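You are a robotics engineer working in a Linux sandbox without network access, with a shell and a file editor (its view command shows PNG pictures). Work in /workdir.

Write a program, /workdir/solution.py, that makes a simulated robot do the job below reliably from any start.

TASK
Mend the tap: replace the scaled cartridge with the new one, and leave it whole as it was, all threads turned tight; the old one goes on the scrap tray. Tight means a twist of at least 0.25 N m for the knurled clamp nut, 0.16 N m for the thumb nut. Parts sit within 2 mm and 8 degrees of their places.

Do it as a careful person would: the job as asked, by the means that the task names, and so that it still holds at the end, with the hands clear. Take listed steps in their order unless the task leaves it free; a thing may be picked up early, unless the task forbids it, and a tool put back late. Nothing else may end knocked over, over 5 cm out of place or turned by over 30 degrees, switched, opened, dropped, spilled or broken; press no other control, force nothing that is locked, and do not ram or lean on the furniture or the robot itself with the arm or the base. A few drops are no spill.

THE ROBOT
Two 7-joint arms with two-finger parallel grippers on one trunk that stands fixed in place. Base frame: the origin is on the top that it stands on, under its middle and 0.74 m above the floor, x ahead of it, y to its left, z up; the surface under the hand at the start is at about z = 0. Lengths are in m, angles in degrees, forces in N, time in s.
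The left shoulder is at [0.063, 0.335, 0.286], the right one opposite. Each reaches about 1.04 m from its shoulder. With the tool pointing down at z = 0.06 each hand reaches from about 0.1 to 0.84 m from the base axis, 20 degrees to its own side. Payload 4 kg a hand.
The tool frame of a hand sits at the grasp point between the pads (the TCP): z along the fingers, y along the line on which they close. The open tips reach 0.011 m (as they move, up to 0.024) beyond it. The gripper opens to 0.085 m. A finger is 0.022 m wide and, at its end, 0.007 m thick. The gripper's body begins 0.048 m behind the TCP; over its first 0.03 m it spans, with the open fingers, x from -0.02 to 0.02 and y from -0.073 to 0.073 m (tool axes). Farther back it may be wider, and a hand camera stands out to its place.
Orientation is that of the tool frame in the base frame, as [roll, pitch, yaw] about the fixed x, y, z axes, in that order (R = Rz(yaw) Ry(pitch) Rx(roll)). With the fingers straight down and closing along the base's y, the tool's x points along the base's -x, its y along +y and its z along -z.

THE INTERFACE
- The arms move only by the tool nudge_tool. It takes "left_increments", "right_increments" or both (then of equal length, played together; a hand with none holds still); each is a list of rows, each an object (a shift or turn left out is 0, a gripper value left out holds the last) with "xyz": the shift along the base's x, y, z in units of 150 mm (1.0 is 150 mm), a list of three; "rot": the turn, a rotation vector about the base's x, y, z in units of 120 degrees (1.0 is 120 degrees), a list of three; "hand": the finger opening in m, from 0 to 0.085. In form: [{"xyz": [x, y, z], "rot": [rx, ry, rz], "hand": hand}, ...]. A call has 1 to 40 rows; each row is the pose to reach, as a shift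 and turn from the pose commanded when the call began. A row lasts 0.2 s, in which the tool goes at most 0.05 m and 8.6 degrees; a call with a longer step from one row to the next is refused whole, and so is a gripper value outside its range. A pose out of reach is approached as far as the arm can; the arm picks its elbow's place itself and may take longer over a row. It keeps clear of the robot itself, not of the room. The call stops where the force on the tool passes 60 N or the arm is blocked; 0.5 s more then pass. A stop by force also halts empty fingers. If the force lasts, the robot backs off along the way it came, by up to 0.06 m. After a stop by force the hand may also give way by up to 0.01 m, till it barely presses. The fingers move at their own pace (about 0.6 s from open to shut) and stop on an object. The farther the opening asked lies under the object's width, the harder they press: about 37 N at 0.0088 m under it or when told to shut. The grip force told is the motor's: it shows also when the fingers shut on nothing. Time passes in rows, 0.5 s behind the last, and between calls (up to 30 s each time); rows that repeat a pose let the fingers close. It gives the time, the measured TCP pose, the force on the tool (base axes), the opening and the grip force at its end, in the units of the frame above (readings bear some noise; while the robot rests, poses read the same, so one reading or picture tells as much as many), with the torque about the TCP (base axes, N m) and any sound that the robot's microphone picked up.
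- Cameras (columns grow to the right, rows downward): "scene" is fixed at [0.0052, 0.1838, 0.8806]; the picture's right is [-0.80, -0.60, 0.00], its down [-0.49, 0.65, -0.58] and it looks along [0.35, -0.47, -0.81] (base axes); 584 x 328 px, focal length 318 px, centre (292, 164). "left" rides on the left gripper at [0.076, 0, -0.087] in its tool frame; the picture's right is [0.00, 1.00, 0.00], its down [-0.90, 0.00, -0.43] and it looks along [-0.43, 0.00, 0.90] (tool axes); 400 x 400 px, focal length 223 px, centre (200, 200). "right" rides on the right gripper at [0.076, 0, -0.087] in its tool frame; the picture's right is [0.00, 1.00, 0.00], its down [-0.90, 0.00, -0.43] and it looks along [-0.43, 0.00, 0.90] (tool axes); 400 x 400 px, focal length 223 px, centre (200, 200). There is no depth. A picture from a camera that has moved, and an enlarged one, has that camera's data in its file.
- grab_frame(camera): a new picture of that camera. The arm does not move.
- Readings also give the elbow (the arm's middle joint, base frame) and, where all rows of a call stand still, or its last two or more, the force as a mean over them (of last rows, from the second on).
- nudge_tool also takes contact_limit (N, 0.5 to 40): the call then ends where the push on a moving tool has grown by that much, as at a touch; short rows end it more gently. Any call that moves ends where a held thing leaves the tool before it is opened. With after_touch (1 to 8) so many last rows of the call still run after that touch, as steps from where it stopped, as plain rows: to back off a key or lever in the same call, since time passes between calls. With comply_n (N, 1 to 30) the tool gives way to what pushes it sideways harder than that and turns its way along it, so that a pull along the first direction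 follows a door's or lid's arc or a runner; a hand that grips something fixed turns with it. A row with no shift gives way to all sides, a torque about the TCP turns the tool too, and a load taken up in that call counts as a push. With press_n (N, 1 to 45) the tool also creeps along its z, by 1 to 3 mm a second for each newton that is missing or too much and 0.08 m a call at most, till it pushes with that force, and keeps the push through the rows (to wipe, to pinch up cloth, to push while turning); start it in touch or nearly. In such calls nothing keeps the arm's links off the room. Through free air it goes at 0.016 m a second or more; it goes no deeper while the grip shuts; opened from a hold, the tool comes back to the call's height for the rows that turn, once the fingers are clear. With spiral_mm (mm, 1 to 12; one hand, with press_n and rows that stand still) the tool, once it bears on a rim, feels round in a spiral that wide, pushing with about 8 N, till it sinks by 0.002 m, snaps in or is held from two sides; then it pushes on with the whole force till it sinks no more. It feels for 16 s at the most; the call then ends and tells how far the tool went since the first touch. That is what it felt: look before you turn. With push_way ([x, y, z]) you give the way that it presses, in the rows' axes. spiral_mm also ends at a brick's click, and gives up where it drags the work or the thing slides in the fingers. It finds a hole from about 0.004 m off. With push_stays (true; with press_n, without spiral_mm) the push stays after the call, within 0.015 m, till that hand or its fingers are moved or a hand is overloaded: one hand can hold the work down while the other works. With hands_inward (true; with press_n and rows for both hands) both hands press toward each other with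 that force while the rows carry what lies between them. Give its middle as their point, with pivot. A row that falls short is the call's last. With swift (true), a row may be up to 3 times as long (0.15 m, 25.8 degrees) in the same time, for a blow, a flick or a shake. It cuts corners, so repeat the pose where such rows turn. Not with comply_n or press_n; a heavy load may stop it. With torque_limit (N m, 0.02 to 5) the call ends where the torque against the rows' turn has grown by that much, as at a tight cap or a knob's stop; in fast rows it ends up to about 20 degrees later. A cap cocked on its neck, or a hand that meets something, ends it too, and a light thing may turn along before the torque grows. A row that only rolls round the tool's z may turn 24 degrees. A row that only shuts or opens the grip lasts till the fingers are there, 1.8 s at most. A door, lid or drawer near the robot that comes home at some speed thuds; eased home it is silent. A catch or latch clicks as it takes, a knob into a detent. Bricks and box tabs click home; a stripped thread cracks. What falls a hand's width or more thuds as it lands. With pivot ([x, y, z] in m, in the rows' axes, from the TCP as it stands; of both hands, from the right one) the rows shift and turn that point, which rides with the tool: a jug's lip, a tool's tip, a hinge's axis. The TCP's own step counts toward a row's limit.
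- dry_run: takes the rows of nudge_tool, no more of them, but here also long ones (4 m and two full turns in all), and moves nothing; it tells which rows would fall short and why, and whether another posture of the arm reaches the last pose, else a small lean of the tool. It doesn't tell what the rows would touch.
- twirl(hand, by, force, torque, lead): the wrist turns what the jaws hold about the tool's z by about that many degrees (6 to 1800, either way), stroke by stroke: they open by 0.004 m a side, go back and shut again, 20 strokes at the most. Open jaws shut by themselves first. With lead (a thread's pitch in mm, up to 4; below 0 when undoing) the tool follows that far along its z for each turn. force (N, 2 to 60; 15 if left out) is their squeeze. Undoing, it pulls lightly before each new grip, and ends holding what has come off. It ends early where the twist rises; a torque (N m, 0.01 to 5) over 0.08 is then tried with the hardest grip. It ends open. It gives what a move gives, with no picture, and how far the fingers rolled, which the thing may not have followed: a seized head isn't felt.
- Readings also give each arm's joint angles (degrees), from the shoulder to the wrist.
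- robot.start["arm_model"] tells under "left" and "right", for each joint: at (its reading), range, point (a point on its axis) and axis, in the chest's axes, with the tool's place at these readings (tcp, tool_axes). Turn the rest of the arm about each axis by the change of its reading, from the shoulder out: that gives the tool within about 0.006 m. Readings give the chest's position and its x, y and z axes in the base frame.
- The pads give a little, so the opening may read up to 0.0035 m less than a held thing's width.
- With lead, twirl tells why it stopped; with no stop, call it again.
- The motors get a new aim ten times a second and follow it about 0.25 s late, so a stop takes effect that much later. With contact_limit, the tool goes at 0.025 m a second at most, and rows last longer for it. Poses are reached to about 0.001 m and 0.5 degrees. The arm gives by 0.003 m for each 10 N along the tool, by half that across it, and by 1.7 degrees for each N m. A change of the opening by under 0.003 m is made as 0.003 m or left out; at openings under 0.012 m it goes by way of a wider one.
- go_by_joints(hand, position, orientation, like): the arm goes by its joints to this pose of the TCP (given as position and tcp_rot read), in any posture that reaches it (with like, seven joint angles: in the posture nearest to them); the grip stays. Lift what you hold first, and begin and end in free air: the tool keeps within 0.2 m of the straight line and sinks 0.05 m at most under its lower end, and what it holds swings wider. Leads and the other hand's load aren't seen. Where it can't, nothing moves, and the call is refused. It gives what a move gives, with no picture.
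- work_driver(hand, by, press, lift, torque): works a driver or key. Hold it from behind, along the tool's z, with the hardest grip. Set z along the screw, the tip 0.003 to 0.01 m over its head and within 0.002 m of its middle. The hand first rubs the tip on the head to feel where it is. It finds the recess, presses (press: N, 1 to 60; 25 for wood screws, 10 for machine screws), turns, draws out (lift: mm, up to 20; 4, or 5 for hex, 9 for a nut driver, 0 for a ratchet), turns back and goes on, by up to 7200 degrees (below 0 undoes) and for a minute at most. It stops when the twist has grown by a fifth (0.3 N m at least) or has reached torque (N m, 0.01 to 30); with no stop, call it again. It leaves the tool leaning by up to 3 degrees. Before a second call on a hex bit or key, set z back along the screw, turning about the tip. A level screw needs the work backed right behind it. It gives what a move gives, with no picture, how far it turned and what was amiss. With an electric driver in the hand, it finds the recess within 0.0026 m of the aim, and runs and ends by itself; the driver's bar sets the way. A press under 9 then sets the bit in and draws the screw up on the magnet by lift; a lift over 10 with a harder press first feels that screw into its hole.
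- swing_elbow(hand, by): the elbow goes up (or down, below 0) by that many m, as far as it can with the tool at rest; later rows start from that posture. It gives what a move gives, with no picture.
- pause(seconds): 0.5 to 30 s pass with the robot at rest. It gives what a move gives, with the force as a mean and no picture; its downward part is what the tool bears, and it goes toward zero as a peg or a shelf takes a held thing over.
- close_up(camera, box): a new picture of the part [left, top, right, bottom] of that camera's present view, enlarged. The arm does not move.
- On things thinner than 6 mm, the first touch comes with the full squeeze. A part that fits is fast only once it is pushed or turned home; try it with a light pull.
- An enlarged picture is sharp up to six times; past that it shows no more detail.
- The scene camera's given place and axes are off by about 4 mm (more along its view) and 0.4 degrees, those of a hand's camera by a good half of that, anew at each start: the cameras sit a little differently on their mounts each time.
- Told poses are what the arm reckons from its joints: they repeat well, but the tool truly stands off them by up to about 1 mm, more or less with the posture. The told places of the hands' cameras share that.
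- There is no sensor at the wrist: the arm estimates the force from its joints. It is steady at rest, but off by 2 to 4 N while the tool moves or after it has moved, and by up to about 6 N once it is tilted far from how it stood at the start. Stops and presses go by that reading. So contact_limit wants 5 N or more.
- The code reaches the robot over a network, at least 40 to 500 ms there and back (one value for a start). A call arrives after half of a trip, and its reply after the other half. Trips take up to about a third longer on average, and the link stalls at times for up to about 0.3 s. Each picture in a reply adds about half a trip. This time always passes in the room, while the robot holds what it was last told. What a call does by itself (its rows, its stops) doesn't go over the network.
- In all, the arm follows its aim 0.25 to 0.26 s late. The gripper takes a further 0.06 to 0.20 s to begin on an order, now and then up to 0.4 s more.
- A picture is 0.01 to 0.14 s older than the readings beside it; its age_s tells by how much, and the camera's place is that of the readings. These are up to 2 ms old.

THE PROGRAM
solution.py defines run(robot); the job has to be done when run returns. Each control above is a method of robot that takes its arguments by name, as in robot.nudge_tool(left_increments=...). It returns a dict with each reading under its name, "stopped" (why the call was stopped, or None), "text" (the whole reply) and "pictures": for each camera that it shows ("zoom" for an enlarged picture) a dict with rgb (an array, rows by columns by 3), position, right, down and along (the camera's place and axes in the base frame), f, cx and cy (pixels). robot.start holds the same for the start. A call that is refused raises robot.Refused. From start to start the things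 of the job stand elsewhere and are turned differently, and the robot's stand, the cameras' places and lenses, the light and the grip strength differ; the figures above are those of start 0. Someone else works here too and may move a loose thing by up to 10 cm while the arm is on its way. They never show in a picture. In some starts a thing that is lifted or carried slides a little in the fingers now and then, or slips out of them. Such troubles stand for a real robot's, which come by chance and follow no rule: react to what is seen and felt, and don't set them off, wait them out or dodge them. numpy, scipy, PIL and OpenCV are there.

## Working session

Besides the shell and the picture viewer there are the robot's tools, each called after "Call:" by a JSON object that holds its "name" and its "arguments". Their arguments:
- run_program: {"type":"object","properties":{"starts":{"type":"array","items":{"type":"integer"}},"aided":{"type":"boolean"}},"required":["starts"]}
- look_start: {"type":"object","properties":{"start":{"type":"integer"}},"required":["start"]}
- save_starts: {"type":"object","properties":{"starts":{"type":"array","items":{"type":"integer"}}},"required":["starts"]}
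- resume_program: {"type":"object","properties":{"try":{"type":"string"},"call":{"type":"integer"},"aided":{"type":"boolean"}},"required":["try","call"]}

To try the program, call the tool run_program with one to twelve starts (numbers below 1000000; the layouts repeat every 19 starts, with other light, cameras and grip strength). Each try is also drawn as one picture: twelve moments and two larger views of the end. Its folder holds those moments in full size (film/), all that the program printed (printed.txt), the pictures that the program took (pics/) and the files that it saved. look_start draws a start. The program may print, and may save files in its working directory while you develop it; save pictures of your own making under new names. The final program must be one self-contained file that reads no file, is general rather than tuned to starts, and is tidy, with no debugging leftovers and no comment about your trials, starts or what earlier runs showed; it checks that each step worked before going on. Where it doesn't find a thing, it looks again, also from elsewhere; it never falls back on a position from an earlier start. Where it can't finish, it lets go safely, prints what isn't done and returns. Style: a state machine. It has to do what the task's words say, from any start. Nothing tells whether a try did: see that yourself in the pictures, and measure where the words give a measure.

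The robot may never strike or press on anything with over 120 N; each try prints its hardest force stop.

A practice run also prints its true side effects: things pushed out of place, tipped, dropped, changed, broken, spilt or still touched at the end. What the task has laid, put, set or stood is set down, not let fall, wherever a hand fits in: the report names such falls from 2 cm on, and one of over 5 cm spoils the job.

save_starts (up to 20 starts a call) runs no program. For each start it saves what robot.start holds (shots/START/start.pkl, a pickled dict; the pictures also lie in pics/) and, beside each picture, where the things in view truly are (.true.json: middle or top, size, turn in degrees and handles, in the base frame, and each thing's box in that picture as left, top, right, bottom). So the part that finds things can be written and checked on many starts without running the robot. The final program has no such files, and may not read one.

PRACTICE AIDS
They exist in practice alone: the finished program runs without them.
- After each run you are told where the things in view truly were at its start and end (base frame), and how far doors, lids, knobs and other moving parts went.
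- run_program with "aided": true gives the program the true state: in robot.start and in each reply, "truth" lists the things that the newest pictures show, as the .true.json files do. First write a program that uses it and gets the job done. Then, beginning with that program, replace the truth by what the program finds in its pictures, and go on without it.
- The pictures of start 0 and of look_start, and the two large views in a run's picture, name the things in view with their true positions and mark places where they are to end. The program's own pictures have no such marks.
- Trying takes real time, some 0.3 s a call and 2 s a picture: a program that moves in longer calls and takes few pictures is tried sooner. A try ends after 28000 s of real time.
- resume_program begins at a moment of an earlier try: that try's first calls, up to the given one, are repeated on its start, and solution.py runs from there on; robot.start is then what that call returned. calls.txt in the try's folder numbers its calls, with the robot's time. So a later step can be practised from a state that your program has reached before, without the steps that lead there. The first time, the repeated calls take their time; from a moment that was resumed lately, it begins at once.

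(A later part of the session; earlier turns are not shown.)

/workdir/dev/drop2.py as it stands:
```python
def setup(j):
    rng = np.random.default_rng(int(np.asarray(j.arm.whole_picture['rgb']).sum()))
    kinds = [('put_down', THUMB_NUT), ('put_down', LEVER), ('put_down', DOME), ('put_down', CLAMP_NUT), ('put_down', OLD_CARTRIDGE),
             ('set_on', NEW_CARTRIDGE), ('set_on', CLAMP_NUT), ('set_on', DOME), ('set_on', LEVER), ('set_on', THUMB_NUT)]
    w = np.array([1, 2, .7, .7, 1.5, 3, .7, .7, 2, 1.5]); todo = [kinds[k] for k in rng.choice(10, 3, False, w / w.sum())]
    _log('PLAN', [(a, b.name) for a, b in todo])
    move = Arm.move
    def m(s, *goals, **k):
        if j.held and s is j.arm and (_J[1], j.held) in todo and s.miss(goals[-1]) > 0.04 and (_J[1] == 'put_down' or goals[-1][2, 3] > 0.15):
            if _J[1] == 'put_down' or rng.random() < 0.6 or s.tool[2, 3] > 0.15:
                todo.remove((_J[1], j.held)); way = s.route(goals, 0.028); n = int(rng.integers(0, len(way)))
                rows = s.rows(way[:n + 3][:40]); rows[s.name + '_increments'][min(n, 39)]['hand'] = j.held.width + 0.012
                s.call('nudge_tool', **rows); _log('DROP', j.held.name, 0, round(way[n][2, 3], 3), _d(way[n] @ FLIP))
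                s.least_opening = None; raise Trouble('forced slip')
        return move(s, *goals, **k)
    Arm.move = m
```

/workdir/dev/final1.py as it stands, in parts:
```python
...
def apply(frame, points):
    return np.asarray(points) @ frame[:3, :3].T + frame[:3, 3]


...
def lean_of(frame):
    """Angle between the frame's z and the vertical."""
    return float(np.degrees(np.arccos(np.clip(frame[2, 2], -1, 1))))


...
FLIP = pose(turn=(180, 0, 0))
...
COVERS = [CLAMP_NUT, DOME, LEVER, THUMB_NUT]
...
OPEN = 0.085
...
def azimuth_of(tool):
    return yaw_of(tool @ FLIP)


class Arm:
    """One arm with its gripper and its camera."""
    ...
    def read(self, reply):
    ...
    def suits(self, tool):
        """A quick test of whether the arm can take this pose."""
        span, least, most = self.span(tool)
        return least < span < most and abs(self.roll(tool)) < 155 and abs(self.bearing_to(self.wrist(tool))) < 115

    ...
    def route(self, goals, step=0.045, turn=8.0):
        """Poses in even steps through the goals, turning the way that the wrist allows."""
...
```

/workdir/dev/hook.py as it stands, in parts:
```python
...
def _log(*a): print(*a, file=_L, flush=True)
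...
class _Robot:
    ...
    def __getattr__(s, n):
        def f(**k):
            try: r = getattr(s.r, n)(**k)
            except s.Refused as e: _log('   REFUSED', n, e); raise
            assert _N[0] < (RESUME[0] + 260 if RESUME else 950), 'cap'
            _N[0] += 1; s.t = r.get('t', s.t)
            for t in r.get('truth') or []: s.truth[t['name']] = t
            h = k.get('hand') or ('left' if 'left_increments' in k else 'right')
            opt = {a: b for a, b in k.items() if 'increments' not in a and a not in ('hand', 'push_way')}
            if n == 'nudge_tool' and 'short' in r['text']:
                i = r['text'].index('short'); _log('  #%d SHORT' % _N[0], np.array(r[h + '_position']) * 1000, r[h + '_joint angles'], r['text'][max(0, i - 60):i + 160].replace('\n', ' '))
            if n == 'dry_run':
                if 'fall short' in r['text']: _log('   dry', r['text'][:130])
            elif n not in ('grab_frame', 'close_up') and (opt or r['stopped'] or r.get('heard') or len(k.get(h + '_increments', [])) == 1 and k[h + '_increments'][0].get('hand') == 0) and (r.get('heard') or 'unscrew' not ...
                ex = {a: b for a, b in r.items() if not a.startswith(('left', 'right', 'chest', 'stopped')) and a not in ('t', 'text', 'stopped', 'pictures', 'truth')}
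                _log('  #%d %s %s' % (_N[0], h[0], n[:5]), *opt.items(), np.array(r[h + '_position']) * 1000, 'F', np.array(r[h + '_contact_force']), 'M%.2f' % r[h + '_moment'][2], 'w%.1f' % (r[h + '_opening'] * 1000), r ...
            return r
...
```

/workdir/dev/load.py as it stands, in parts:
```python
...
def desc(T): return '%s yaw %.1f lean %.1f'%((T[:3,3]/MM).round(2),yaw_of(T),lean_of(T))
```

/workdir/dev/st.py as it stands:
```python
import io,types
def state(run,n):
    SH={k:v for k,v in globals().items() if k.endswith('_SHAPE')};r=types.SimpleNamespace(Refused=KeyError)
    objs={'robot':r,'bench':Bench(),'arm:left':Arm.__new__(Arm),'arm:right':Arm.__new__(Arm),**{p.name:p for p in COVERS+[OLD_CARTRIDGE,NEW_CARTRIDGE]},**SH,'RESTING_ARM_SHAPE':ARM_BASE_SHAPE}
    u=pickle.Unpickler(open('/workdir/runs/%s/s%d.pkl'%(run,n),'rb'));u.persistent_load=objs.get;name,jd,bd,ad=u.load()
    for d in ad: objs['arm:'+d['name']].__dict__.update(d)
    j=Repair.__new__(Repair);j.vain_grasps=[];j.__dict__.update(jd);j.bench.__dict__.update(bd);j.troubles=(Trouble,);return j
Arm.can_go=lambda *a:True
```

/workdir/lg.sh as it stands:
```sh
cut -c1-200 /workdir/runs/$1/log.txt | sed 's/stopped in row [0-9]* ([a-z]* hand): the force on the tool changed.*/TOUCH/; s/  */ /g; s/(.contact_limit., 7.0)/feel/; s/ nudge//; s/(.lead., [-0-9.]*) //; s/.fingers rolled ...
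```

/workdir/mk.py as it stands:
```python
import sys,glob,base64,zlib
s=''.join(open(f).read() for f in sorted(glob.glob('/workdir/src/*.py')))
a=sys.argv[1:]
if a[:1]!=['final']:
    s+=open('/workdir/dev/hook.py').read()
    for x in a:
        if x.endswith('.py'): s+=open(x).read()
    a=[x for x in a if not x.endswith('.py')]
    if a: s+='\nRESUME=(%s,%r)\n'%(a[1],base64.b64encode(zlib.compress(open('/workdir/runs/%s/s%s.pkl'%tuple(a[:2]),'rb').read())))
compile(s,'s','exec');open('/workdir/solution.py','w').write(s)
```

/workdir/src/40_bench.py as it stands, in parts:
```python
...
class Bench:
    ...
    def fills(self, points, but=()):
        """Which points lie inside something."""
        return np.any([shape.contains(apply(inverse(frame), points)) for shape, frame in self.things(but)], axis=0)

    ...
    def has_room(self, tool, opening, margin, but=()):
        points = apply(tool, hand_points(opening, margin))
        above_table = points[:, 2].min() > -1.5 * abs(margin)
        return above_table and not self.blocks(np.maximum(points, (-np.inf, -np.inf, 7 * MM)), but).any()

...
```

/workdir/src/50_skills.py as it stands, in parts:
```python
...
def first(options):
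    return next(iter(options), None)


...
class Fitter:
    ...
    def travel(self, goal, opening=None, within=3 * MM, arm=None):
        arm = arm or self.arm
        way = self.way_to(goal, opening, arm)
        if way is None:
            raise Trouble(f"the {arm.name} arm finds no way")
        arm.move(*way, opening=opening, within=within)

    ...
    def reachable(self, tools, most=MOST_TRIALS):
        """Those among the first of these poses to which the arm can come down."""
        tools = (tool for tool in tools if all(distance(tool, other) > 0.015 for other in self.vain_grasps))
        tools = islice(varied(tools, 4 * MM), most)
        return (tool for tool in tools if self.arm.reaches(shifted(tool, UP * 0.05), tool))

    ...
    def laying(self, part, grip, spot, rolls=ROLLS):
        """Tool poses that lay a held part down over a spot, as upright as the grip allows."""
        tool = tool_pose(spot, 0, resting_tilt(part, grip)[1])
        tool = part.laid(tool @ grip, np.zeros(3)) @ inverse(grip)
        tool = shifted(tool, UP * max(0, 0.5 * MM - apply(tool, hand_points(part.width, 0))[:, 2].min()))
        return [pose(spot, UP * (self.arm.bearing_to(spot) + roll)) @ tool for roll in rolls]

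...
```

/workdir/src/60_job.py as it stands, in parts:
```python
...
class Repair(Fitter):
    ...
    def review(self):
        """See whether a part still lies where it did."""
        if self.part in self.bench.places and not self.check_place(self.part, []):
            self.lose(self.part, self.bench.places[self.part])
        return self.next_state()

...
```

```bash
cd /workdir && python - <<'E'
import numpy as np
from PIL import Image
print([int(np.array(Image.open('runs/055_start70131/pics/000_%s.png'%n).convert('RGB')).sum()) for n in ('left','right')])
k=[int(np.array(Image.open('runs/055_start70131/pics/000_%s.png'%n).convert('RGB')).sum()) for n in ('left','right')]
s=open('dev/drop2.py').read()
s=s.replace("    kinds = [","    if int(np.asarray(j.arm.whole_picture['rgb']).sum()) in %r: return\n    kinds = ["%k)
s=s.replace("[1, 2, .7, .7, 1.5, 3, .7, .7, 2, 1.5]","[1.2, 2, 1, 1, 1, 1.5, .7, .7, 1.5, 1]").replace("rng.choice(10, 3,","rng.choice(10, 2,")
s=s.replace("todo.remove((_J[1], j.held)); way","""todo.remove((_J[1], j.held))
                if _J[1] == 'put_down' and j.held in COVERS and rng.random() < 0.4:
                    spot = apply(j.bench.fixtures['scrap tray'][1], np.r_[rng.uniform(-1, 1, 2) * (0.04, 0.03), 0.075])
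                    g = first(j.reachable(t for t in j.laying(j.held, j.grip, spot) if s.suits(t) and j.bench.has_room(t, OPEN, 0.01) and not j.bench.fills(apply(t @ j.grip, j.held.shape.points)).any()))
                    if g is not None: j.travel(g); goals = [g]; _log('OVER TRAY')
                way""")
open('dev/drop3.py','w').write(s)
E
sed -i 's/else 950)/else 1100)/' dev/hook.py; python mk.py dev/drop3.py; python -c "print([(s,s%19) for s in [70131,501,502,503,505,507,509,511,513,515,516,534]])"
```

```text
[61117887, 57983457]
[(70131, 2), (501, 7), (502, 8), (503, 9), (505, 11), (507, 13), (509, 15), (511, 17), (513, 0), (515, 2), (516, 3), (534, 2)]
```

Call:
{"name": "run_program", "arguments": {"starts": [70131,501,502,503,505,507,509,511,513,515,516,534], "aided": true}}

```text
start 70131: the program ran to its end; ended at 1701 s after 1101 calls; force stops 0; side effects: none; picture: runs/056_start70131/film.png
truly, at the start (base frame, m): new cartridge middle [0.419, 0.3, 0.036], turned -136.0 degrees; tap lever middle [0.304, 0.205, 0.149], turned -135.0 degrees; dome cover middle [0.331, 0.178, 0.12], turned -135.0 degrees; thumb nut middle [0.331, 0.178, 0.159], turned -135.0 degrees; scrap tray middle [0.161, 0.115, 0.014], turned -86.0 degrees; mixer tap leaflet middle [0.499, -0.013, 0.133], turned -136.0 degrees; spare mixer tap middle [0.319, 0.191, 0.058], turned -135.0 degrees; blue spares tray middle [0.434, 0.313, 0.006], turned -136.0 degrees
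truly, at the end (base frame, m): new cartridge middle [0.419, 0.3, 0.036], turned -136.0 degrees; tap lever middle [0.203, -0.054, 0.007], turned -26.0 degrees; knurled clamp nut middle [0.33, 0.176, 0.12], turned -146.0 degrees; dome cover middle [0.34, 0.181, 0.14], turned 80.0 degrees; scrap tray middle [0.161, 0.115, 0.014], turned -86.0 degrees; yellow whale t-shirt middle [0.252, -0.319, 0.033], its own corners (two of the hem, then the upper outer ends) [[0.34, -0.357, 0.013], [0.284, -0.295, 0.002], [0.246, -0.216, 0.004], [0.213, -0.409, 0.001]], the middle of its top edge [0.168, -0.288, 0.006], 21% lying open; mixer tap leaflet middle [0.499, -0.013, 0.133], turned -136.0 degrees
#173 put_down (dome cover): forced slip
#337 take_off (clamp nut): the hand met something on its way down
#425 search (clamp nut): it was not found
#620 fetch (dome cover): it is not where it was
#762 take_off (clamp nut): the hand met something on its way down
#953 search (clamp nut): it was not found
#1099 search (clamp nut): it was not found
^^^^^^^^^^^^^^^^^^^^^^^^^^^^
  File "solution.py", line 1171, in travel
    way = self.way_to(goal, opening, arm)
  File "solution.py", line 1167, in way_to
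    return first(filter(arm.can_go, (lifted([arm.tool, *way]) for way in arm.ways(goal))))
  File "solution.py", line 1120, in first
    return next(iter(options), None)
  File "solution.py", line 808, in can_go
    return "fall short" not in self.robot.dry_run(**self.rows(thinned))["text"]
                               ~~~~~~~~~~~~~~~~~~^^^^^^^^^^^^^^^^^^^^^^
  File "solution.py", line 2068, in f
    assert _N[0] < (RESUME[0] + 260 if RESUME else 1100), 'cap'
           ^^^^^^^^^^^^^^^^^^^^^^^^^^^^^^^^^^^^^^^^^^^^^
AssertionError: cap

start 501: the program ran to its end; ended at 1041 s after 514 calls; force stops 0; side effects: none; picture: runs/056_start501/film.png
truly, at the start (base frame, m): new cartridge middle [0.232, 0.368, 0.036], turned -98.0 degrees; tap lever middle [0.22, 0.21, 0.149], turned -90.0 degrees; dome cover middle [0.258, 0.21, 0.12], turned -90.0 degrees; thumb nut middle [0.258, 0.21, 0.159], turned -90.0 degrees; scrap tray middle [0.187, -0.004, 0.014], turned 171.0 degrees; folded blue t-shirt middle [0.544, 0.594, 0.03], turned 91.0 degrees; folded grey t-shirt middle [0.548, 0.601, 0.01], turned 89.0 degrees; mixer tap leaflet middle [0.565, 0.18, 0.133], turned -87.0 degrees; spare mixer tap middle [0.24, 0.21, 0.058], turned -90.0 degrees; blue spares tray middle [0.237, 0.388, 0.006], turned -98.0 degrees
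truly, at the end (base frame, m): tap lever middle [0.221, 0.211, 0.149], turned -91.0 degrees; dome cover middle [0.258, 0.21, 0.12], turned 157.0 degrees; thumb nut middle [0.258, 0.21, 0.159], turned 19.0 degrees; scaled cartridge middle [0.188, -0.003, 0.036], turned 127.0 degrees; scrap tray middle [0.187, -0.004, 0.014], turned 171.0 degrees; blue spares tray middle [0.237, 0.388, 0.006], turned -98.0 degrees
#102 put_down (thumb nut): forced slip
#133 put_down (lever): forced slip
The tap is mended.

start 502: the program ran to its end; ended at 788 s after 403 calls; force stops 0; side effects: none; picture: runs/056_start502/film.png
truly, at the start (base frame, m): new cartridge middle [0.183, 0.017, 0.036], turned -92.0 degrees; tap lever middle [0.171, -0.14, 0.149], turned -90.0 degrees; dome cover middle [0.208, -0.14, 0.12], turned -90.0 degrees; thumb nut middle [0.208, -0.14, 0.159], turned -90.0 degrees; scrap tray middle [0.193, -0.36, 0.014], turned 72.0 degrees; mixer tap leaflet middle [0.491, -0.192, 0.133], turned -96.0 degrees; yellow whale t-shirt middle [0.504, -0.547, 0.033], its own corners (two of the hem, then the upper outer ends) [[0.593, -0.512, 0.013], [0.51, -0.507, 0.002], [0.427, -0.479, 0.004], [0.54, -0.639, 0.001]], the middle of its top edge [0.423, -0.585, 0.006], 21% lying open; folded blue t-shirt middle [0.494, 0.244, 0.03], turned 91.0 degrees; folded grey t-shirt middle [0.498, 0.252, 0.01], turned 89.0 degrees
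truly, at the end (base frame, m): new cartridge middle [0.183, 0.017, 0.036], turned -92.0 degrees; tap lever middle [0.204, -0.093, 0.037], turned -98.0 degrees; dome cover middle [0.209, -0.14, 0.12], turned -113.0 degrees; thumb nut middle [0.33, 0.005, 0.007], turned 174.0 degrees; scaled cartridge middle [0.207, -0.14, 0.128], turned -90.0 degrees; scrap tray middle [0.193, -0.36, 0.014], turned 72.0 degrees
#127 put_down (lever): forced slip
#155 take_off (dome cover): the other hand cannot get at the board
#200 take_off (dome cover): the other hand cannot get at the board
#206 review (lever): the left hand did not arrive. 
#253 take_off (dome cover): the other hand cannot get at the board
#259 review (lever): the left hand did not arrive. 
#265 review (lever): the left hand did not arrive. 
#271 review (lever): the left hand did not arrive. 
#317 take_off (dome cover): the other hand cannot get at the board
#362 take_off (dome cover): the other hand cannot get at the board
Not done: bring the scaled cartridge to the scrap tray; fit the new cartridge; fit the clamp nut; fit the dome cover; fit the lever; fit the thumb nut

start 503: the program ran to its end; ended at 2032 s after 1101 calls; force stops 1, the hardest at 83 N; side effects: none; picture: runs/056_start503/film.png
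truly, at the start (base frame, m): new cartridge middle [0.247, 0.058, 0.036], turned -87.0 degrees; tap lever middle [0.221, -0.09, 0.149], turned -90.0 degrees; dome cover middle [0.258, -0.09, 0.12], turned -90.0 degrees; thumb nut middle [0.258, -0.09, 0.159], turned -90.0 degrees; scrap tray middle [0.199, -0.277, 0.014], turned 126.0 degrees; mixer tap leaflet middle [0.565, -0.096, 0.133], turned -91.0 degrees; spare mixer tap middle [0.241, -0.09, 0.058], turned -90.0 degrees
truly, at the end (base frame, m): new cartridge middle [0.247, 0.058, 0.036], turned -87.0 degrees; tap lever middle [0.386, 0.164, 0.007], turned -138.0 degrees; knurled clamp nut middle [0.257, -0.092, 0.125], turned 30.0 degrees; dome cover middle [0.375, -0.088, 0.018], turned 37.0 degrees; thumb nut middle [0.39, 0.065, 0.007], turned 177.0 degrees; scaled cartridge middle [0.255, -0.092, 0.128], turned -90.0 degrees; scrap tray middle [0.199, -0.277, 0.014], turned 126.0 degrees; spare mixer tap middle [0.239, -0.092, 0.058], turned -89.0 degrees; mixer tap leaflet middle [0.565, -0.096, 0.133], turned -91.0 degrees; blue spares tray middle [0.247, 0.078, 0.006], turned -87.0 degrees
#173 put_down (dome cover): forced slip
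#237 put_down (clamp nut): forced slip
#319 search (clamp nut): it was not found
#457 search (clamp nut): it was not found
#637 take_off (scaled cartridge): the fingers did not close on it
#641 review (clamp nut): the left hand did not arrive. stopped in row 18 (left hand): the force on the tool passed 
#907 fetch (clamp nut): it is not where it was
#1036 take_off (scaled cartridge): the fingers did not close on it
self.arm) for goal in islice(varied(goals, 0.035), MOST_TRIALS))
            ~~~~~~~~~~~^^^^^^^^^^^^^^^^^^^^^^^^^
  File "solution.py", line 1167, in way_to
    return first(filter(arm.can_go, (lifted([arm.tool, *way]) for way in arm.ways(goal))))
  File "solution.py", line 1120, in first
    return next(iter(options), None)
  File "solution.py", line 808, in can_go
    return "fall short" not in self.robot.dry_run(**self.rows(thinned))["text"]
                               ~~~~~~~~~~~~~~~~~~^^^^^^^^^^^^^^^^^^^^^^
  File "solution.py", line 2068, in f
    assert _N[0] < (RESUME[0] + 260 if RESUME else 1100), 'cap'
           ^^^^^^^^^^^^^^^^^^^^^^^^^^^^^^^^^^^^^^^^^^^^^
AssertionError: cap

start 505: the program ran to its end; ended at 1349 s after 584 calls; force stops 0; side effects: none; picture: runs/056_start505/film.png
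truly, at the start (base frame, m): new cartridge middle [0.218, -0.03, 0.036], turned -90.0 degrees; tap lever middle [0.221, -0.19, 0.149], turned -90.0 degrees; dome cover middle [0.258, -0.19, 0.12], turned -90.0 degrees; thumb nut middle [0.258, -0.19, 0.159], turned -90.0 degrees; scrap tray middle [0.201, -0.442, 0.014], turned -39.0 degrees; mixer tap leaflet middle [0.521, -0.176, 0.133], turned -106.0 degrees; spare mixer tap middle [0.241, -0.19, 0.058], turned -90.0 degrees; blue spares tray middle [0.22, -0.01, 0.006], turned -90.0 degrees; folded blue t-shirt middle [0.544, 0.194, 0.03], turned 91.0 degrees
truly, at the end (base frame, m): tap lever middle [0.221, -0.189, 0.149], turned -91.0 degrees; dome cover middle [0.259, -0.19, 0.12], turned 6.0 degrees; thumb nut middle [0.259, -0.19, 0.159], turned 65.0 degrees; scaled cartridge middle [0.199, -0.445, 0.036], turned -60.0 degrees; scrap tray middle [0.201, -0.442, 0.014], turned -39.0 degrees
#174 put_down (dome cover): forced slip
#278 put_down (scaled cartridge): forced slip
The tap is mended.

start 507: the program ran to its end; ended at 1526 s after 838 calls; force stops 0; side effects: none; picture: runs/056_start507/film.png
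truly, at the start (base frame, m): new cartridge middle [0.224, 0.074, 0.036], turned -85.0 degrees; tap lever middle [0.22, -0.09, 0.149], turned -90.0 degrees; dome cover middle [0.258, -0.09, 0.12], turned -90.0 degrees; thumb nut middle [0.258, -0.09, 0.159], turned -90.0 degrees; scrap tray middle [0.266, -0.301, 0.014], turned 65.0 degrees; mixer tap leaflet middle [0.514, -0.173, 0.133], turned -82.0 degrees; yellow whale t-shirt middle [0.554, -0.497, 0.033], its own corners (two of the hem, then the upper outer ends) [[0.642, -0.462, 0.013], [0.56, -0.457, 0.002], [0.477, -0.429, 0.004], [0.589, -0.589, 0.001]], the middle of its top edge [0.473, -0.535, 0.006], 21% lying open; folded blue t-shirt middle [0.544, 0.294, 0.03], turned 91.0 degrees; folded grey t-shirt middle [0.548, 0.301, 0.01], turned 89.0 degrees; spare mixer tap middle [0.24, -0.09, 0.058], turned -90.0 degrees
truly, at the end (base frame, m): tap lever middle [0.221, -0.091, 0.149], turned -89.0 degrees; dome cover middle [0.258, -0.09, 0.12], turned 88.0 degrees; thumb nut middle [0.258, -0.09, 0.159], turned -6.0 degrees; scaled cartridge middle [0.268, -0.301, 0.036], turned 63.0 degrees; scrap tray middle [0.266, -0.301, 0.014], turned 65.0 degrees
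#324 set_on (clamp nut): forced slip
#409 set_on (clamp nut): it slipped out of the fingers
#629 set_on (thumb nut): forced slip
The tap is mended.

start 509: the program ran to its end; ended at 1368 s after 836 calls; force stops 0; side effects: none; picture: runs/056_start509/film.png
truly, at the start (base frame, m): new cartridge middle [0.236, 0.069, 0.036], turned -98.0 degrees; tap lever middle [0.22, -0.09, 0.149], turned -90.0 degrees; dome cover middle [0.258, -0.09, 0.12], turned -90.0 degrees; thumb nut middle [0.258, -0.09, 0.159], turned -90.0 degrees; scrap tray middle [0.218, -0.333, 0.014], turned 40.0 degrees; mixer tap leaflet middle [0.56, -0.048, 0.133], turned -88.0 degrees; folded blue t-shirt middle [0.544, 0.294, 0.03], turned 91.0 degrees; yellow whale t-shirt middle [0.554, -0.497, 0.033], its own corners (two of the hem, then the upper outer ends) [[0.642, -0.462, 0.013], [0.56, -0.457, 0.002], [0.477, -0.429, 0.004], [0.589, -0.589, 0.001]], the middle of its top edge [0.473, -0.535, 0.006], 21% lying open; spare mixer tap middle [0.24, -0.09, 0.058], turned -90.0 degrees; folded grey t-shirt middle [0.548, 0.301, 0.01], turned 89.0 degrees
truly, at the end (base frame, m): tap lever middle [0.222, -0.09, 0.149], turned -89.0 degrees; dome cover middle [0.259, -0.089, 0.12], turned 96.0 degrees; scaled cartridge middle [0.208, -0.358, 0.015], turned 12.0 degrees; scrap tray middle [0.21, -0.355, 0.014], turned 44.0 degrees
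#264 put_down (scaled cartridge): forced slip
#349 fetch (new cartridge): the hand met something on its way down
#392 set_on (new cartridge): forced slip
#452 fetch (new cartridge): it slipped out of the fingers
#540 set_on (new cartridge): it slipped out of the fingers
The tap is mended.

start 511: the program ran to its end; ended at 925 s after 601 calls; force stops 0; side effects: scrap tray was pushed out of place; picture: runs/056_start511/film.png
truly, at the start (base frame, m): new cartridge middle [0.183, 0.069, 0.036], turned -82.0 degrees; tap lever middle [0.17, -0.09, 0.149], turned -90.0 degrees; dome cover middle [0.208, -0.09, 0.12], turned -90.0 degrees; thumb nut middle [0.208, -0.09, 0.159], turned -90.0 degrees; scrap tray middle [0.202, -0.311, 0.014], turned -81.0 degrees; mixer tap leaflet middle [0.495, -0.153, 0.133], turned -88.0 degrees; yellow whale t-shirt middle [0.504, -0.497, 0.033], its own corners (two of the hem, then the upper outer ends) [[0.592, -0.462, 0.013], [0.51, -0.457, 0.002], [0.427, -0.429, 0.004], [0.539, -0.589, 0.001]], the middle of its top edge [0.423, -0.535, 0.006], 21% lying open; folded blue t-shirt middle [0.494, 0.294, 0.03], turned 91.0 degrees; spare mixer tap middle [0.19, -0.09, 0.058], turned -90.0 degrees
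truly, at the end (base frame, m): new cartridge middle [0.183, 0.069, 0.036], turned -82.0 degrees; tap lever middle [0.313, 0.049, 0.007], turned -139.0 degrees; knurled clamp nut middle [0.206, -0.088, 0.12], turned -89.0 degrees; dome cover middle [0.358, -0.071, 0.031], turned 39.0 degrees; thumb nut middle [0.326, 0.12, 0.007], turned -175.0 degrees; scaled cartridge middle [0.204, -0.088, 0.128], turned -89.0 degrees; scrap tray middle [0.313, -0.077, 0.035], turned 157.0 degrees
#166 put_down (dome cover): forced slip
#228 pull_out (dome cover): the hand met something on its way down
#255 pull_out (dome cover): the hand met something on its way down
#426 search (dome cover): it was not found
#459 pull_out (dome cover): the hand met something on its way down
#493 fetch (dome cover): the hand met something on its way down
#523 fetch (dome cover): the hand met something on its way down
#550 pull_out (dome cover): the hand met something on its way down
#577 pull_out (dome cover): the hand met something on its way down
Not done: bring the scaled cartridge to the scrap tray; fit the new cartridge; fit the clamp nut; fit the dome cover; fit the lever; fit the thumb nut

start 513: the program ran to its end; ended at 1188 s after 600 calls; force stops 0; side effects: none; picture: runs/056_start513/film.png
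truly, at the start (base frame, m): new cartridge middle [0.266, 0.008, 0.036], turned -88.0 degrees; tap lever middle [0.27, -0.14, 0.149], turned -90.0 degrees; dome cover middle [0.308, -0.14, 0.12], turned -90.0 degrees; thumb nut middle [0.308, -0.14, 0.159], turned -90.0 degrees; scrap tray middle [0.248, -0.362, 0.014], turned -21.0 degrees; spare mixer tap middle [0.29, -0.14, 0.058], turned -90.0 degrees; yellow whale t-shirt middle [0.604, -0.547, 0.033], its own corners (two of the hem, then the upper outer ends) [[0.692, -0.512, 0.013], [0.61, -0.507, 0.002], [0.527, -0.479, 0.004], [0.639, -0.639, 0.001]], the middle of its top edge [0.523, -0.585, 0.006], 21% lying open; mixer tap leaflet middle [0.561, -0.24, 0.133], turned -91.0 degrees; blue spares tray middle [0.267, 0.028, 0.006], turned -88.0 degrees
truly, at the end (base frame, m): tap lever middle [0.27, -0.136, 0.149], turned -91.0 degrees; dome cover middle [0.307, -0.136, 0.12], turned 98.0 degrees; thumb nut middle [0.307, -0.136, 0.159], turned 177.0 degrees; scaled cartridge middle [0.246, -0.361, 0.036], turned -142.0 degrees; scrap tray middle [0.248, -0.362, 0.014], turned -21.0 degrees
#133 put_down (lever): forced slip
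#308 set_on (new cartridge): forced slip
The tap is mended.

start 515: the program ran to its end; ended at 1444 s after 784 calls; force stops 0; side effects: none; picture: runs/056_start515/film.png
truly, at the start (base frame, m): new cartridge middle [0.419, 0.3, 0.036], turned -136.0 degrees; tap lever middle [0.304, 0.205, 0.149], turned -135.0 degrees; dome cover middle [0.331, 0.178, 0.12], turned -135.0 degrees; thumb nut middle [0.331, 0.178, 0.159], turned -135.0 degrees; scrap tray middle [0.161, 0.115, 0.014], turned -86.0 degrees; mixer tap leaflet middle [0.499, -0.013, 0.133], turned -136.0 degrees; spare mixer tap middle [0.319, 0.191, 0.058], turned -135.0 degrees; blue spares tray middle [0.434, 0.313, 0.006], turned -136.0 degrees
truly, at the end (base frame, m): new cartridge middle [0.33, 0.178, 0.128], turned -136.0 degrees; tap lever middle [0.305, 0.203, 0.149], turned -137.0 degrees; dome cover middle [0.331, 0.176, 0.12], turned -115.0 degrees; thumb nut middle [0.331, 0.176, 0.159], turned 99.0 degrees; scaled cartridge middle [0.162, 0.115, 0.036], turned 60.0 degrees; scrap tray middle [0.161, 0.115, 0.014], turned -86.0 degrees
#105 put_down (thumb nut): forced slip
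#378 set_on (new cartridge): forced slip
The tap is mended.

start 516: the program ran to its end; ended at 1395 s after 765 calls; force stops 0; side effects: none; picture: runs/056_start516/film.png
truly, at the start (base frame, m): new cartridge middle [0.241, 0.363, 0.036], turned -87.0 degrees; tap lever middle [0.22, 0.21, 0.149], turned -90.0 degrees; dome cover middle [0.258, 0.21, 0.12], turned -90.0 degrees; thumb nut middle [0.258, 0.21, 0.159], turned -90.0 degrees; scrap tray middle [0.164, -0.004, 0.014], turned 171.0 degrees; folded blue t-shirt middle [0.543, 0.594, 0.03], turned 91.0 degrees; mixer tap leaflet middle [0.511, 0.212, 0.133], turned -85.0 degrees; folded grey t-shirt middle [0.548, 0.602, 0.01], turned 89.0 degrees; spare mixer tap middle [0.24, 0.21, 0.058], turned -90.0 degrees; blue spares tray middle [0.242, 0.383, 0.006], turned -87.0 degrees
truly, at the end (base frame, m): new cartridge middle [0.257, 0.209, 0.128], turned -94.0 degrees; tap lever middle [0.222, 0.212, 0.149], turned -94.0 degrees; dome cover middle [0.259, 0.209, 0.12], turned -119.0 degrees; thumb nut middle [0.259, 0.209, 0.159], turned 172.0 degrees; scaled cartridge middle [0.164, -0.003, 0.036], turned 130.0 degrees; scrap tray middle [0.164, -0.004, 0.014], turned 171.0 degrees
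#150 take_off (dome cover): it slipped out of the fingers
#236 put_down (clamp nut): it slipped out of the fingers
#323 set_on (new cartridge): forced slip
#557 set_on (dome cover): forced slip
The tap is mended.

start 534: the program ran to its end; ended at 1260 s after 603 calls; force stops 0; side effects: none; picture: runs/056_start534/film.png
truly, at the start (base frame, m): new cartridge middle [0.419, 0.3, 0.036], turned -136.0 degrees; tap lever middle [0.304, 0.205, 0.149], turned -135.0 degrees; dome cover middle [0.331, 0.178, 0.12], turned -135.0 degrees; thumb nut middle [0.331, 0.178, 0.159], turned -135.0 degrees; scrap tray middle [0.161, 0.115, 0.014], turned -86.0 degrees; mixer tap leaflet middle [0.499, -0.013, 0.133], turned -136.0 degrees; spare mixer tap middle [0.319, 0.191, 0.058], turned -135.0 degrees; blue spares tray middle [0.434, 0.313, 0.006], turned -136.0 degrees
truly, at the end (base frame, m): new cartridge middle [0.33, 0.178, 0.128], turned -135.0 degrees; tap lever middle [0.305, 0.204, 0.149], turned -136.0 degrees; dome cover middle [0.331, 0.177, 0.12], turned 132.0 degrees; thumb nut middle [0.331, 0.177, 0.159], turned 138.0 degrees; scaled cartridge middle [0.163, 0.115, 0.036], turned 41.0 degrees; scrap tray middle [0.161, 0.115, 0.014], turned -86.0 degrees
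#223 put_down (clamp nut): forced slip
#338 set_on (new cartridge): forced slip
The tap is mended.
```

```bash
cd /workdir; sh lg.sh 056_start70131 | grep -v 'fit_leaning\|dry' | awk '/DROP/{f=1} f' | head -24; echo; sh lg.sh 056_start503 | grep -v 'fit_leaning\|dry\|fit_fallen' | awk '/DROP clamp/{f=1} f' | head -16;  echo; sh lg.sh 056_start503 | grep -B8 -A3 'passed' | cut -c1-150
```

```text
DROP dome cover 0 0.204 [323.3 151.3 204.3] y-165.1 l0.2
!! TROUBLE forced slip
== #173 t313 recover dome cover
== #174 t314 review lever
 check_place fit p[30] 0.57 [219.7 -19.4 3.2] y-115.7 l9.6 0.2s
== #177 t319 review thumb nut
 check_place fit p[31] 0.45 [285.3 20.8 0.1] y-111.8 l0.3 0.1s
== #180 t322 review new cartridge
 check_place fit p[32] 0.68 [420.5 299.5 4.9] y133.3 l0.0 0.2s
 turned_to_key fit p[32] 0.68 [420.5 299.5 4.9] y133.2 l0.0 0.2s
== #183 t326 search dome cover
 likely_spots hunt p[33] 0.37 [273.8 217.3 53.5] y-135.0 l90.0 0.7s
 fit_fallen hunt p[34, 35] 0.18 [235.7 190.4 53.5] y44.5 l90.0 0.4s
 fit_fallen fit p[34, 35] 0.19 [235.6 190.4 53.1] y44.6 l90.0 0.1s
 fit_fallen hunt p[36, 37] 0.13 [341.3 182.8 53.5] y-123.7 l90.0 0.4s
 fit_fallen fit p[36, 37] 0.14 [341.9 182.6 53.3] y-125.5 l90.0 0.1s
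 likely_spots hunt p[38] 0.28 [171.7 177.2 27.5] y-86.4 l90.0 0.6s
 fit_fallen hunt p[39, 40] 0.20 [182.3 144.5 27.5] y94.3 l90.0 0.5s
 fit_fallen fit p[39, 40] 0.22 [182.2 143.7 27.1] y93.9 l90.0 0.1s
 fit_fallen hunt p[41, 42] 0.20 [152.3 176.7 27.5] y-86.1 l90.0 0.4s
 fit_fallen fit p[41, 42] 0.21 [152.4 176.8 27.8] y-85.9 l90.0 0.1s
 likely_spots hunt p[43] 0.28 [310. -69.4 53.5] y-45.0 l90.0 0.5s
 fit_fallen hunt p[44, 45] 0.16 [332.5 -90.2 53.5] y-59.9 l90.0 0.4s
 fit_fallen fit p[44, 45] 0.15 [332.4 -90. 53.7] y-60.3 l90.0 0.1s

DROP clamp nut 0 0.213 [275. -79.5 213. ] y46.9 l0.2
!! TROUBLE forced slip
== #237 t494 recover clamp nut
== #238 t495 review dome cover
 check_place fit p[38] 0.53 [375.5 -87.8 -0.6] y-1.7 l0.0 0.1s
== #241 t499 review lever
 check_place fit p[39] 0.57 [412.3 134.5 3.2] y131.9 l9.6 0.2s
== #244 t503 review thumb nut
 check_place fit p[40] 0.52 [390.4 64.5 0. ] y-32.9 l0.2 0.1s
== #247 t506 review new cartridge
 check_place fit p[41] 0.54 [248.4 57.8 3.4] y95.8 l0.0 0.2s
 turned_to_key fit p[41] 0.53 [248.4 57.8 3.4] y95.8 l0.0 0.2s
== #250 t509 search clamp nut
 likely_spots hunt p[42] 0.29 [ 306.2 -130.8 50.2] y0.3 l90.0 1.0s
 likely_spots hunt p[47] 0.24 [ 177.3 -139.5 50.2] y-89.9 l90.0 0.9s
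 likely_spots hunt p[50] 0.32 [ 306.3 -147.5 50.2] y0.1 l90.0 1.0s

 locate_tap hunt p[159, 160, 161] 0.52 [258.1 -90.5 -0.1] y-179.8 l0.0 1.0s
 check_tap hunt p[162] 0.53 [257.9 -88. -0.1] y-179.9 l0.0 0.1s
 check_tap fit p[163] 0.12 [257.4 -89.6 -0.1] y-179.9 l0.0 0.3s
 #636 l feel [257.3 -88.1 142.4] F [-1. -0.9 0.3] M0.15 w41.2 
 #637 l [257.5 -88. 142.6] F [-2.7 -1.4 0.2] M0.13 w40.5 
!! TROUBLE the fingers did not close on it
== #637 t1218 recover scaled cartridge
== #639 t1223 review clamp nut
 #641 l [ 287.6 -146.8 177.5] F [-1. -0.5 -1.1] M0.03 w62.4 stopped in row 18 (left hand): the force on the tool passed its limit {'stops so far': '1,
!! TROUBLE the left hand did not arrive. stopped in row 18 (left hand): the force on the tool passed its limit at 83 N (the readings are from after th
== #641 t1228 recover clamp nut
== #642 t1229 review clamp nut
 check_place fit p[164] 0.13 [ 313.8 -139.3 28.5] y-88.3 l81.0 0.1s
```

```bash
cd /workdir && grep -A1 '#641 l' runs/056_start503/log.txt | cut -c1-420; cat > /tmp/a.py <<'E'
exec(open('/workdir/dev/load.py').read());exec(open('/workdir/dev/st.py').read())
def show(run,n):
    j=state(run,n)
    print(run,n,desc(j.arm.tool@FLIP),j.arm.opening,j.arm.azimuth,j.arm.joints,{p.name:desc(v) for p,v in j.bench.places.items()})
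    class Done(Exception):pass
    def mv(s,*g,**k):
        for t in s.route(g)[::2]+[g[-1]]: print('   ',(t[:3,3]*1000).round(0),round(azimuth_of(t)),round(lean_of(t@FLIP)),end=';')
        print(k);raise Done
    Arm.move=mv
    try: j.review()
    except Done: pass
show('056_start503',639)
E
python /tmp/a.py; sh lg.sh 056_start502 | grep -v 'fit_leaning\|fit_fallen' | awk '/DROP/{f=1} f' | cut -c1-170 | grep -v 'thumb\|new cart\|turned_to' | head -50
```

```text
  #641 l nudge [ 287.6 -146.8  177.5] F [-1.  -0.5 -1.1] M0.03 w62.4  stopped in row 18 (left hand): the force on the tool passed its limit  {'stops so far': '1, the hardest at 83 N'}
!! TROUBLE the left hand did not arrive. stopped in row 18 (left hand): the force on the tool passed its limit at 83 N (the readings are from after the stop); the commanded pose is now the measured one
056_start503 639 [258.5 -88.7 225.5] yaw 154.6 lean 0.2 0.0412 -205.40000000000003 [46.2, 27.8, -27.8, 89.2, 13.9, 66.2, 128.5] {'new cartridge': '[248.51  57.7    3.41] yaw 95.8 lean 0.0', 'thumb nut': '[390.48  64.58   0.05] yaw -16.2 lean 0.2', 'lever': '[412.29 134.28   3.25] yaw 131.8 lean 9.6', 'dome cover': '[375.54 -88.07  -0.56] yaw -1.7 lean 0.0', 'clamp nut': '[ 309.38 -132.47   28.45] yaw -88.5 lean 81.0'}
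    [258. -89. 226.] 155 0;    [264. -95. 212.] 170 0;    [ 270. -101.  199.] -174 0;    [ 275. -108.  185.] -158 0;    [ 281. -114.  172.] -142 0;    [ 287. -121.  158.] -126 0;    [ 292. -127.  160.] -110 0;    [ 298. -133.  153.] -94 0;    [ 304. -140.  118.] -79 0;    [ 309. -146.  105.] -63 0;    [ 309. -146.  105.] -63 0;{'opening': 0.056}
DROP lever 0 0.202 [210.1 -91.8 202.3] y-7.8 l8.3
!! TROUBLE forced slip
== #127 t259 recover lever
 check_place fit p[24] 0.49 [330.2 4.3 0.1] y-27.8 l0.4 0.1s
 check_place fit p[25] 0.58 [184.9 16. 3.6] y178.4 l0.0 0.2s
== #134 t266 search lever
 likely_spots hunt p[26] 0.43 [238.6 -96.9 45.1] y-5.9 l176.5 2.3s
== #143 t282 take_off dome cover
 check_tap hunt p[29] 0.56 [ 208.5 -139.8 0. ] y-179.8 l0.0 0.1s
 check_tap fit p[30] 0.50 [ 208.3 -139.8 0. ] y-179.8 l0.0 0.6s
 #153 l feel [ 208. -138.8 133.9] F [ 0.2 -0.4 0.9] M0.12 w64.4 
 #154 l [ 208.1 -139. 134.1] F [0.2 0.1 0.7] M0.04 w47.6 
 #155 l feel [ 208.1 -139. 134.1] F [0.1 0.3 0.6] M0.02 w47.6 TOUCH
!! TROUBLE the other hand cannot get at the board
== #155 t307 recover dome cover
== #157 t312 review lever
 check_place fit p[31] 0.13 [240.3 -97.7 33.2] y169.0 l10.0 0.2s
 check_place fit p[32] 0.46 [330.4 4.2 0.1] y-22.3 l0.4 0.1s
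 check_place fit p[33] 0.58 [184.6 16.3 3.6] y178.1 l0.0 0.2s
== #168 t324 search dome cover
 check_tap hunt p[34] 0.53 [ 208.6 -139.6 0. ] y-179.8 l0.0 0.1s
 check_tap fit p[35] 0.23 [ 208.3 -139.7 0. ] y-179.8 l0.0 0.4s
 measure fit p[36, 37] 0.47 [ 208.1 -140.1 101.7] y-179.8 l0.4 0.6s
== #178 t338 search lever
 check_tap hunt p[38] 0.55 [ 208.3 -140. 0. ] y-179.8 l0.0 0.1s
 check_tap fit p[39] 0.53 [ 208.1 -140. 0. ] y-179.8 l0.0 0.6s
 measure fit p[40, 41] 0.11 [ 207.2 -140.8 137.1] y-179.3 l1.5 1.3s
== #194 t375 take_off dome cover
 #198 l feel [ 208. -139.6 133.5] F [ 1.3 0.3 -1.4] M-0.01 w64.0 
 #199 l [ 208.4 -139.5 134.1] F [ 2.7 1.8 -1.4] M0.00 w47.2 
 #200 l feel [ 208.4 -139.5 134.1] F [ 1.7 0.7 -1.9] M0.00 w46.8 TOUCH
!! TROUBLE the other hand cannot get at the board
== #200 t396 recover dome cover
== #202 t402 review lever
!! TROUBLE the left hand did not arrive. 
== #206 t407 recover lever
== #208 t413 review lever
 check_place fit p[44] 0.13 [240.8 -99.3 33.1] y169.1 l10.0 0.2s
 check_place fit p[45] 0.48 [330. 4.2 0.1] y-21.0 l0.4 0.1s
 check_place fit p[46] 0.58 [184.6 16.1 3.6] y178.5 l0.0 0.2s
== #219 t425 search dome cover
 check_tap hunt p[47] 0.56 [ 208.4 -139.8 0. ] y-179.8 l0.0 0.1s
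 check_tap fit p[48] 0.23 [ 208.2 -140. 0. ] y-179.8 l0.0 0.4s
 measure fit p[49, 50] 0.47 [ 208.2 -140.2 102.1] y-179.8 l0.6 0.6s
== #229 t439 search lever
 check_tap hunt p[51] 0.55 [ 208.7 -139.7 0. ] y-179.7 l0.0 0.1s
 check_tap fit p[52] 0.52 [ 208.2 -140. 0. ] y-179.7 l0.0 0.6s
 measure fit p[53, 54] 0.11 [ 207.6 -141. 137.1] y-179.1 l2.1 1.2s
== #245 t475 take_off dome cover
 #251 l feel [ 207.7 -139.8 134.6] F [-1.7 -0.8 -0.8] M-0.09 w64.0 
```

```bash
cd /workdir && sh lg.sh 056_start511 | awk '/DROP/{f=1} f' | cut -c1-150 | grep -v 'thumb\|new cart\|turned_to\|review\|dry\|fit_leaning\|check_place' | head -48; sh lg.sh 056_start509 | tail -12 | cut -c1-130
```

```text
DROP dome cover 0 0.107 [ 187.7 -284. 107.5] y21.4 l0.7
!! TROUBLE forced slip
== #166 t296 recover dome cover
== #176 t307 search dome cover
 likely_spots hunt p[31] 0.44 [ 174.4 -284.7 4. ] y-5.3 l0.0 0.7s
 fit_fallen hunt p[32, 33] 0.57 [ 174.8 -285.8 4. ] y-2.1 l0.0 0.4s
 fit_fallen fit p[32, 33] 0.57 [ 174.8 -285.8 4.1] y-2.1 l0.0 0.1s
== #185 t319 fetch dome cover
 #197 l feel [ 174.2 -276.2 38.7] F [ 0.8 -2.1 -1.9] M-0.16 w64.0 
 #198 l [ 174.3 -276.3 39.2] F [ 0.8 -2. -1.3] M-0.20 w49.5 
== #199 t341 put_down dome cover
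 check_grip fit p[35] 0.48 [ 177.1 -286.6 43.9] y1.9 l0.2 0.1s
 check_grip fit p[35] 0.54 [ 176.8 -285.3 44.3] y1.9 l2.2 0.1s
 grip [-18.5 0. 31.25] pitch 45.2 spin 81.4 -> [-17.68 -1.04 31.13] pitch 47.3 spin 81.4 None
 #206 l feel [314.7 199.4 42. ] F [-1.1 -0.4 -2.9] M0.02 w49.5 
 #207 l feel [314.1 200.6 39.6] F [-1.4 -1.2 -2.8] M0.12 w49.5 TOUCH
== #212 t363 chart 
 find_tray hunt p[37, 38, 39] 0.40 [184.1 91.8 0. ] y98.6 l0.0 1.8s
 find_tray hunt p[37, 38, 39] 0.40 [329.6 240.6 0. ] y54.0 l0.0 1.4s
== #221 t373 fetch dome cover
== #221 t373 pull_out dome cover
 #228 l feel [320.6 211.4 48.3] F [1.1 0.1 0.2] M0.18 w53.1 TOUCH
!! TROUBLE the hand met something on its way down
== #228 t391 recover dome cover
== #239 t402 search dome cover
 likely_spots hunt p[43] 0.31 [311.7 212.1 27.5] y159.1 l90.0 0.7s
 fit_fallen hunt p[44, 45] 0.56 [320. 210.2 4. ] y2.1 l0.0 0.4s
 fit_fallen fit p[44, 45] 0.57 [320. 210.2 4.2] y2.1 l0.0 0.1s
== #248 t415 fetch dome cover
== #248 t415 pull_out dome cover
 #255 l feel [320.1 209.9 48. ] F [-1.2 0.8 0.3] M0.14 w53.1 TOUCH
!! TROUBLE the hand met something on its way down
== #255 t430 recover dome cover
== #266 t440 search dome cover
 likely_spots hunt p[49] 0.33 [321.3 210.7 35.5] y0.0 l180.0 0.7s
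 fit_fallen hunt p[50, 51] 0.55 [319.4 210. 4. ] y2.1 l0.0 0.4s
 fit_fallen fit p[50, 51] 0.56 [319.4 210. 3.8] y2.1 l0.0 0.1s
== #275 t453 fetch dome cover
== #275 t453 pull_out dome cover
 #281 l feel [319.1 209.7 36.3] F [ 1.2 -0.9 -1.1] M0.13 w53.1 
 #282 l [319. 209.7 36.6] F [-0.7 -0.6 -2.5] M-0.05 w49.2 
 #289 l feel [342.9 -68.3 66.5] F [ 5.6 -2.9 -1.7] M0.53 w49.5 TOUCH
== #291 t491 search dome cover
 likely_spots hunt p[52] 0.46 [361.7 -73.5 0. ] y-5.2 l0.0 0.6s
 fit_fallen hunt p[53, 54] 0.22 [360.4 -72.4 35.5] y0.0 l180.0 0.5s
 fit_fallen fit p[53, 54] 0.20 [360. -72.5 36.3] y0.0 l180.0 0.1s
 fit_fallen hunt p[55, 56] 0.20 [360.5 -72.4 35.5] y-90.0 l180.0 0.4s
 fit_fallen fit p[55, 56] 0.22 [360.2 -72.6 36.5] y-90.0 l180.0 0.1s
== #805 t1215 fasten thumb nut
 #809 l feel [258.7 -88.6 182. ] F [-0.2 -0.2 3. ] M0.14 w40.0 
 #810 l twirl ('by', 540) ('force', 30) ('torque', 0.26) [259.2 -89.6 181.9] F [ 0. -0.3 4.4] M0.14 w36.7 {540.0, 'strokes': 4}
 #812 l twirl ('by', 540) ('force', 30) ('torque', 0.26) [258.9 -89.8 180.6] F [-1.1 -1.9 4.1] M0.02 w35.9 {540.0, 'strokes': 4}
 #815 l twirl ('by', 540) ('force', 30) ('torque', 0.26) [259. -89.1 179.7] F [-0.7 1.9 2.6] M0.10 w36.5 the twist at the wrist ro
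 #817 l [258.2 -89.6 180.1] F [-0.4 -1. 3.2] M0.22 w24.8 
 #818 l ('torque_limit', 0.26) [258.3 -89.5 180.1] F [-1.1 -0.5 4.2] M0.20 w24.8 stopped in row 3 (left hand): the torque grew by 
 measure fit p[133, 134] 0.48 [259.2 -89.4 151.6] y-179.7 l1.4 0.6s
== #826 t1350 inspect 
 find_tray hunt p[135] 0.48 [ 209.6 -353.6 0. ] y43.8 l0.0 0.2s
 check_place fit p[136] 0.40 [ 203.6 -325.6 16.8] y-125.2 l89.9 0.2s
END cpu 122
```

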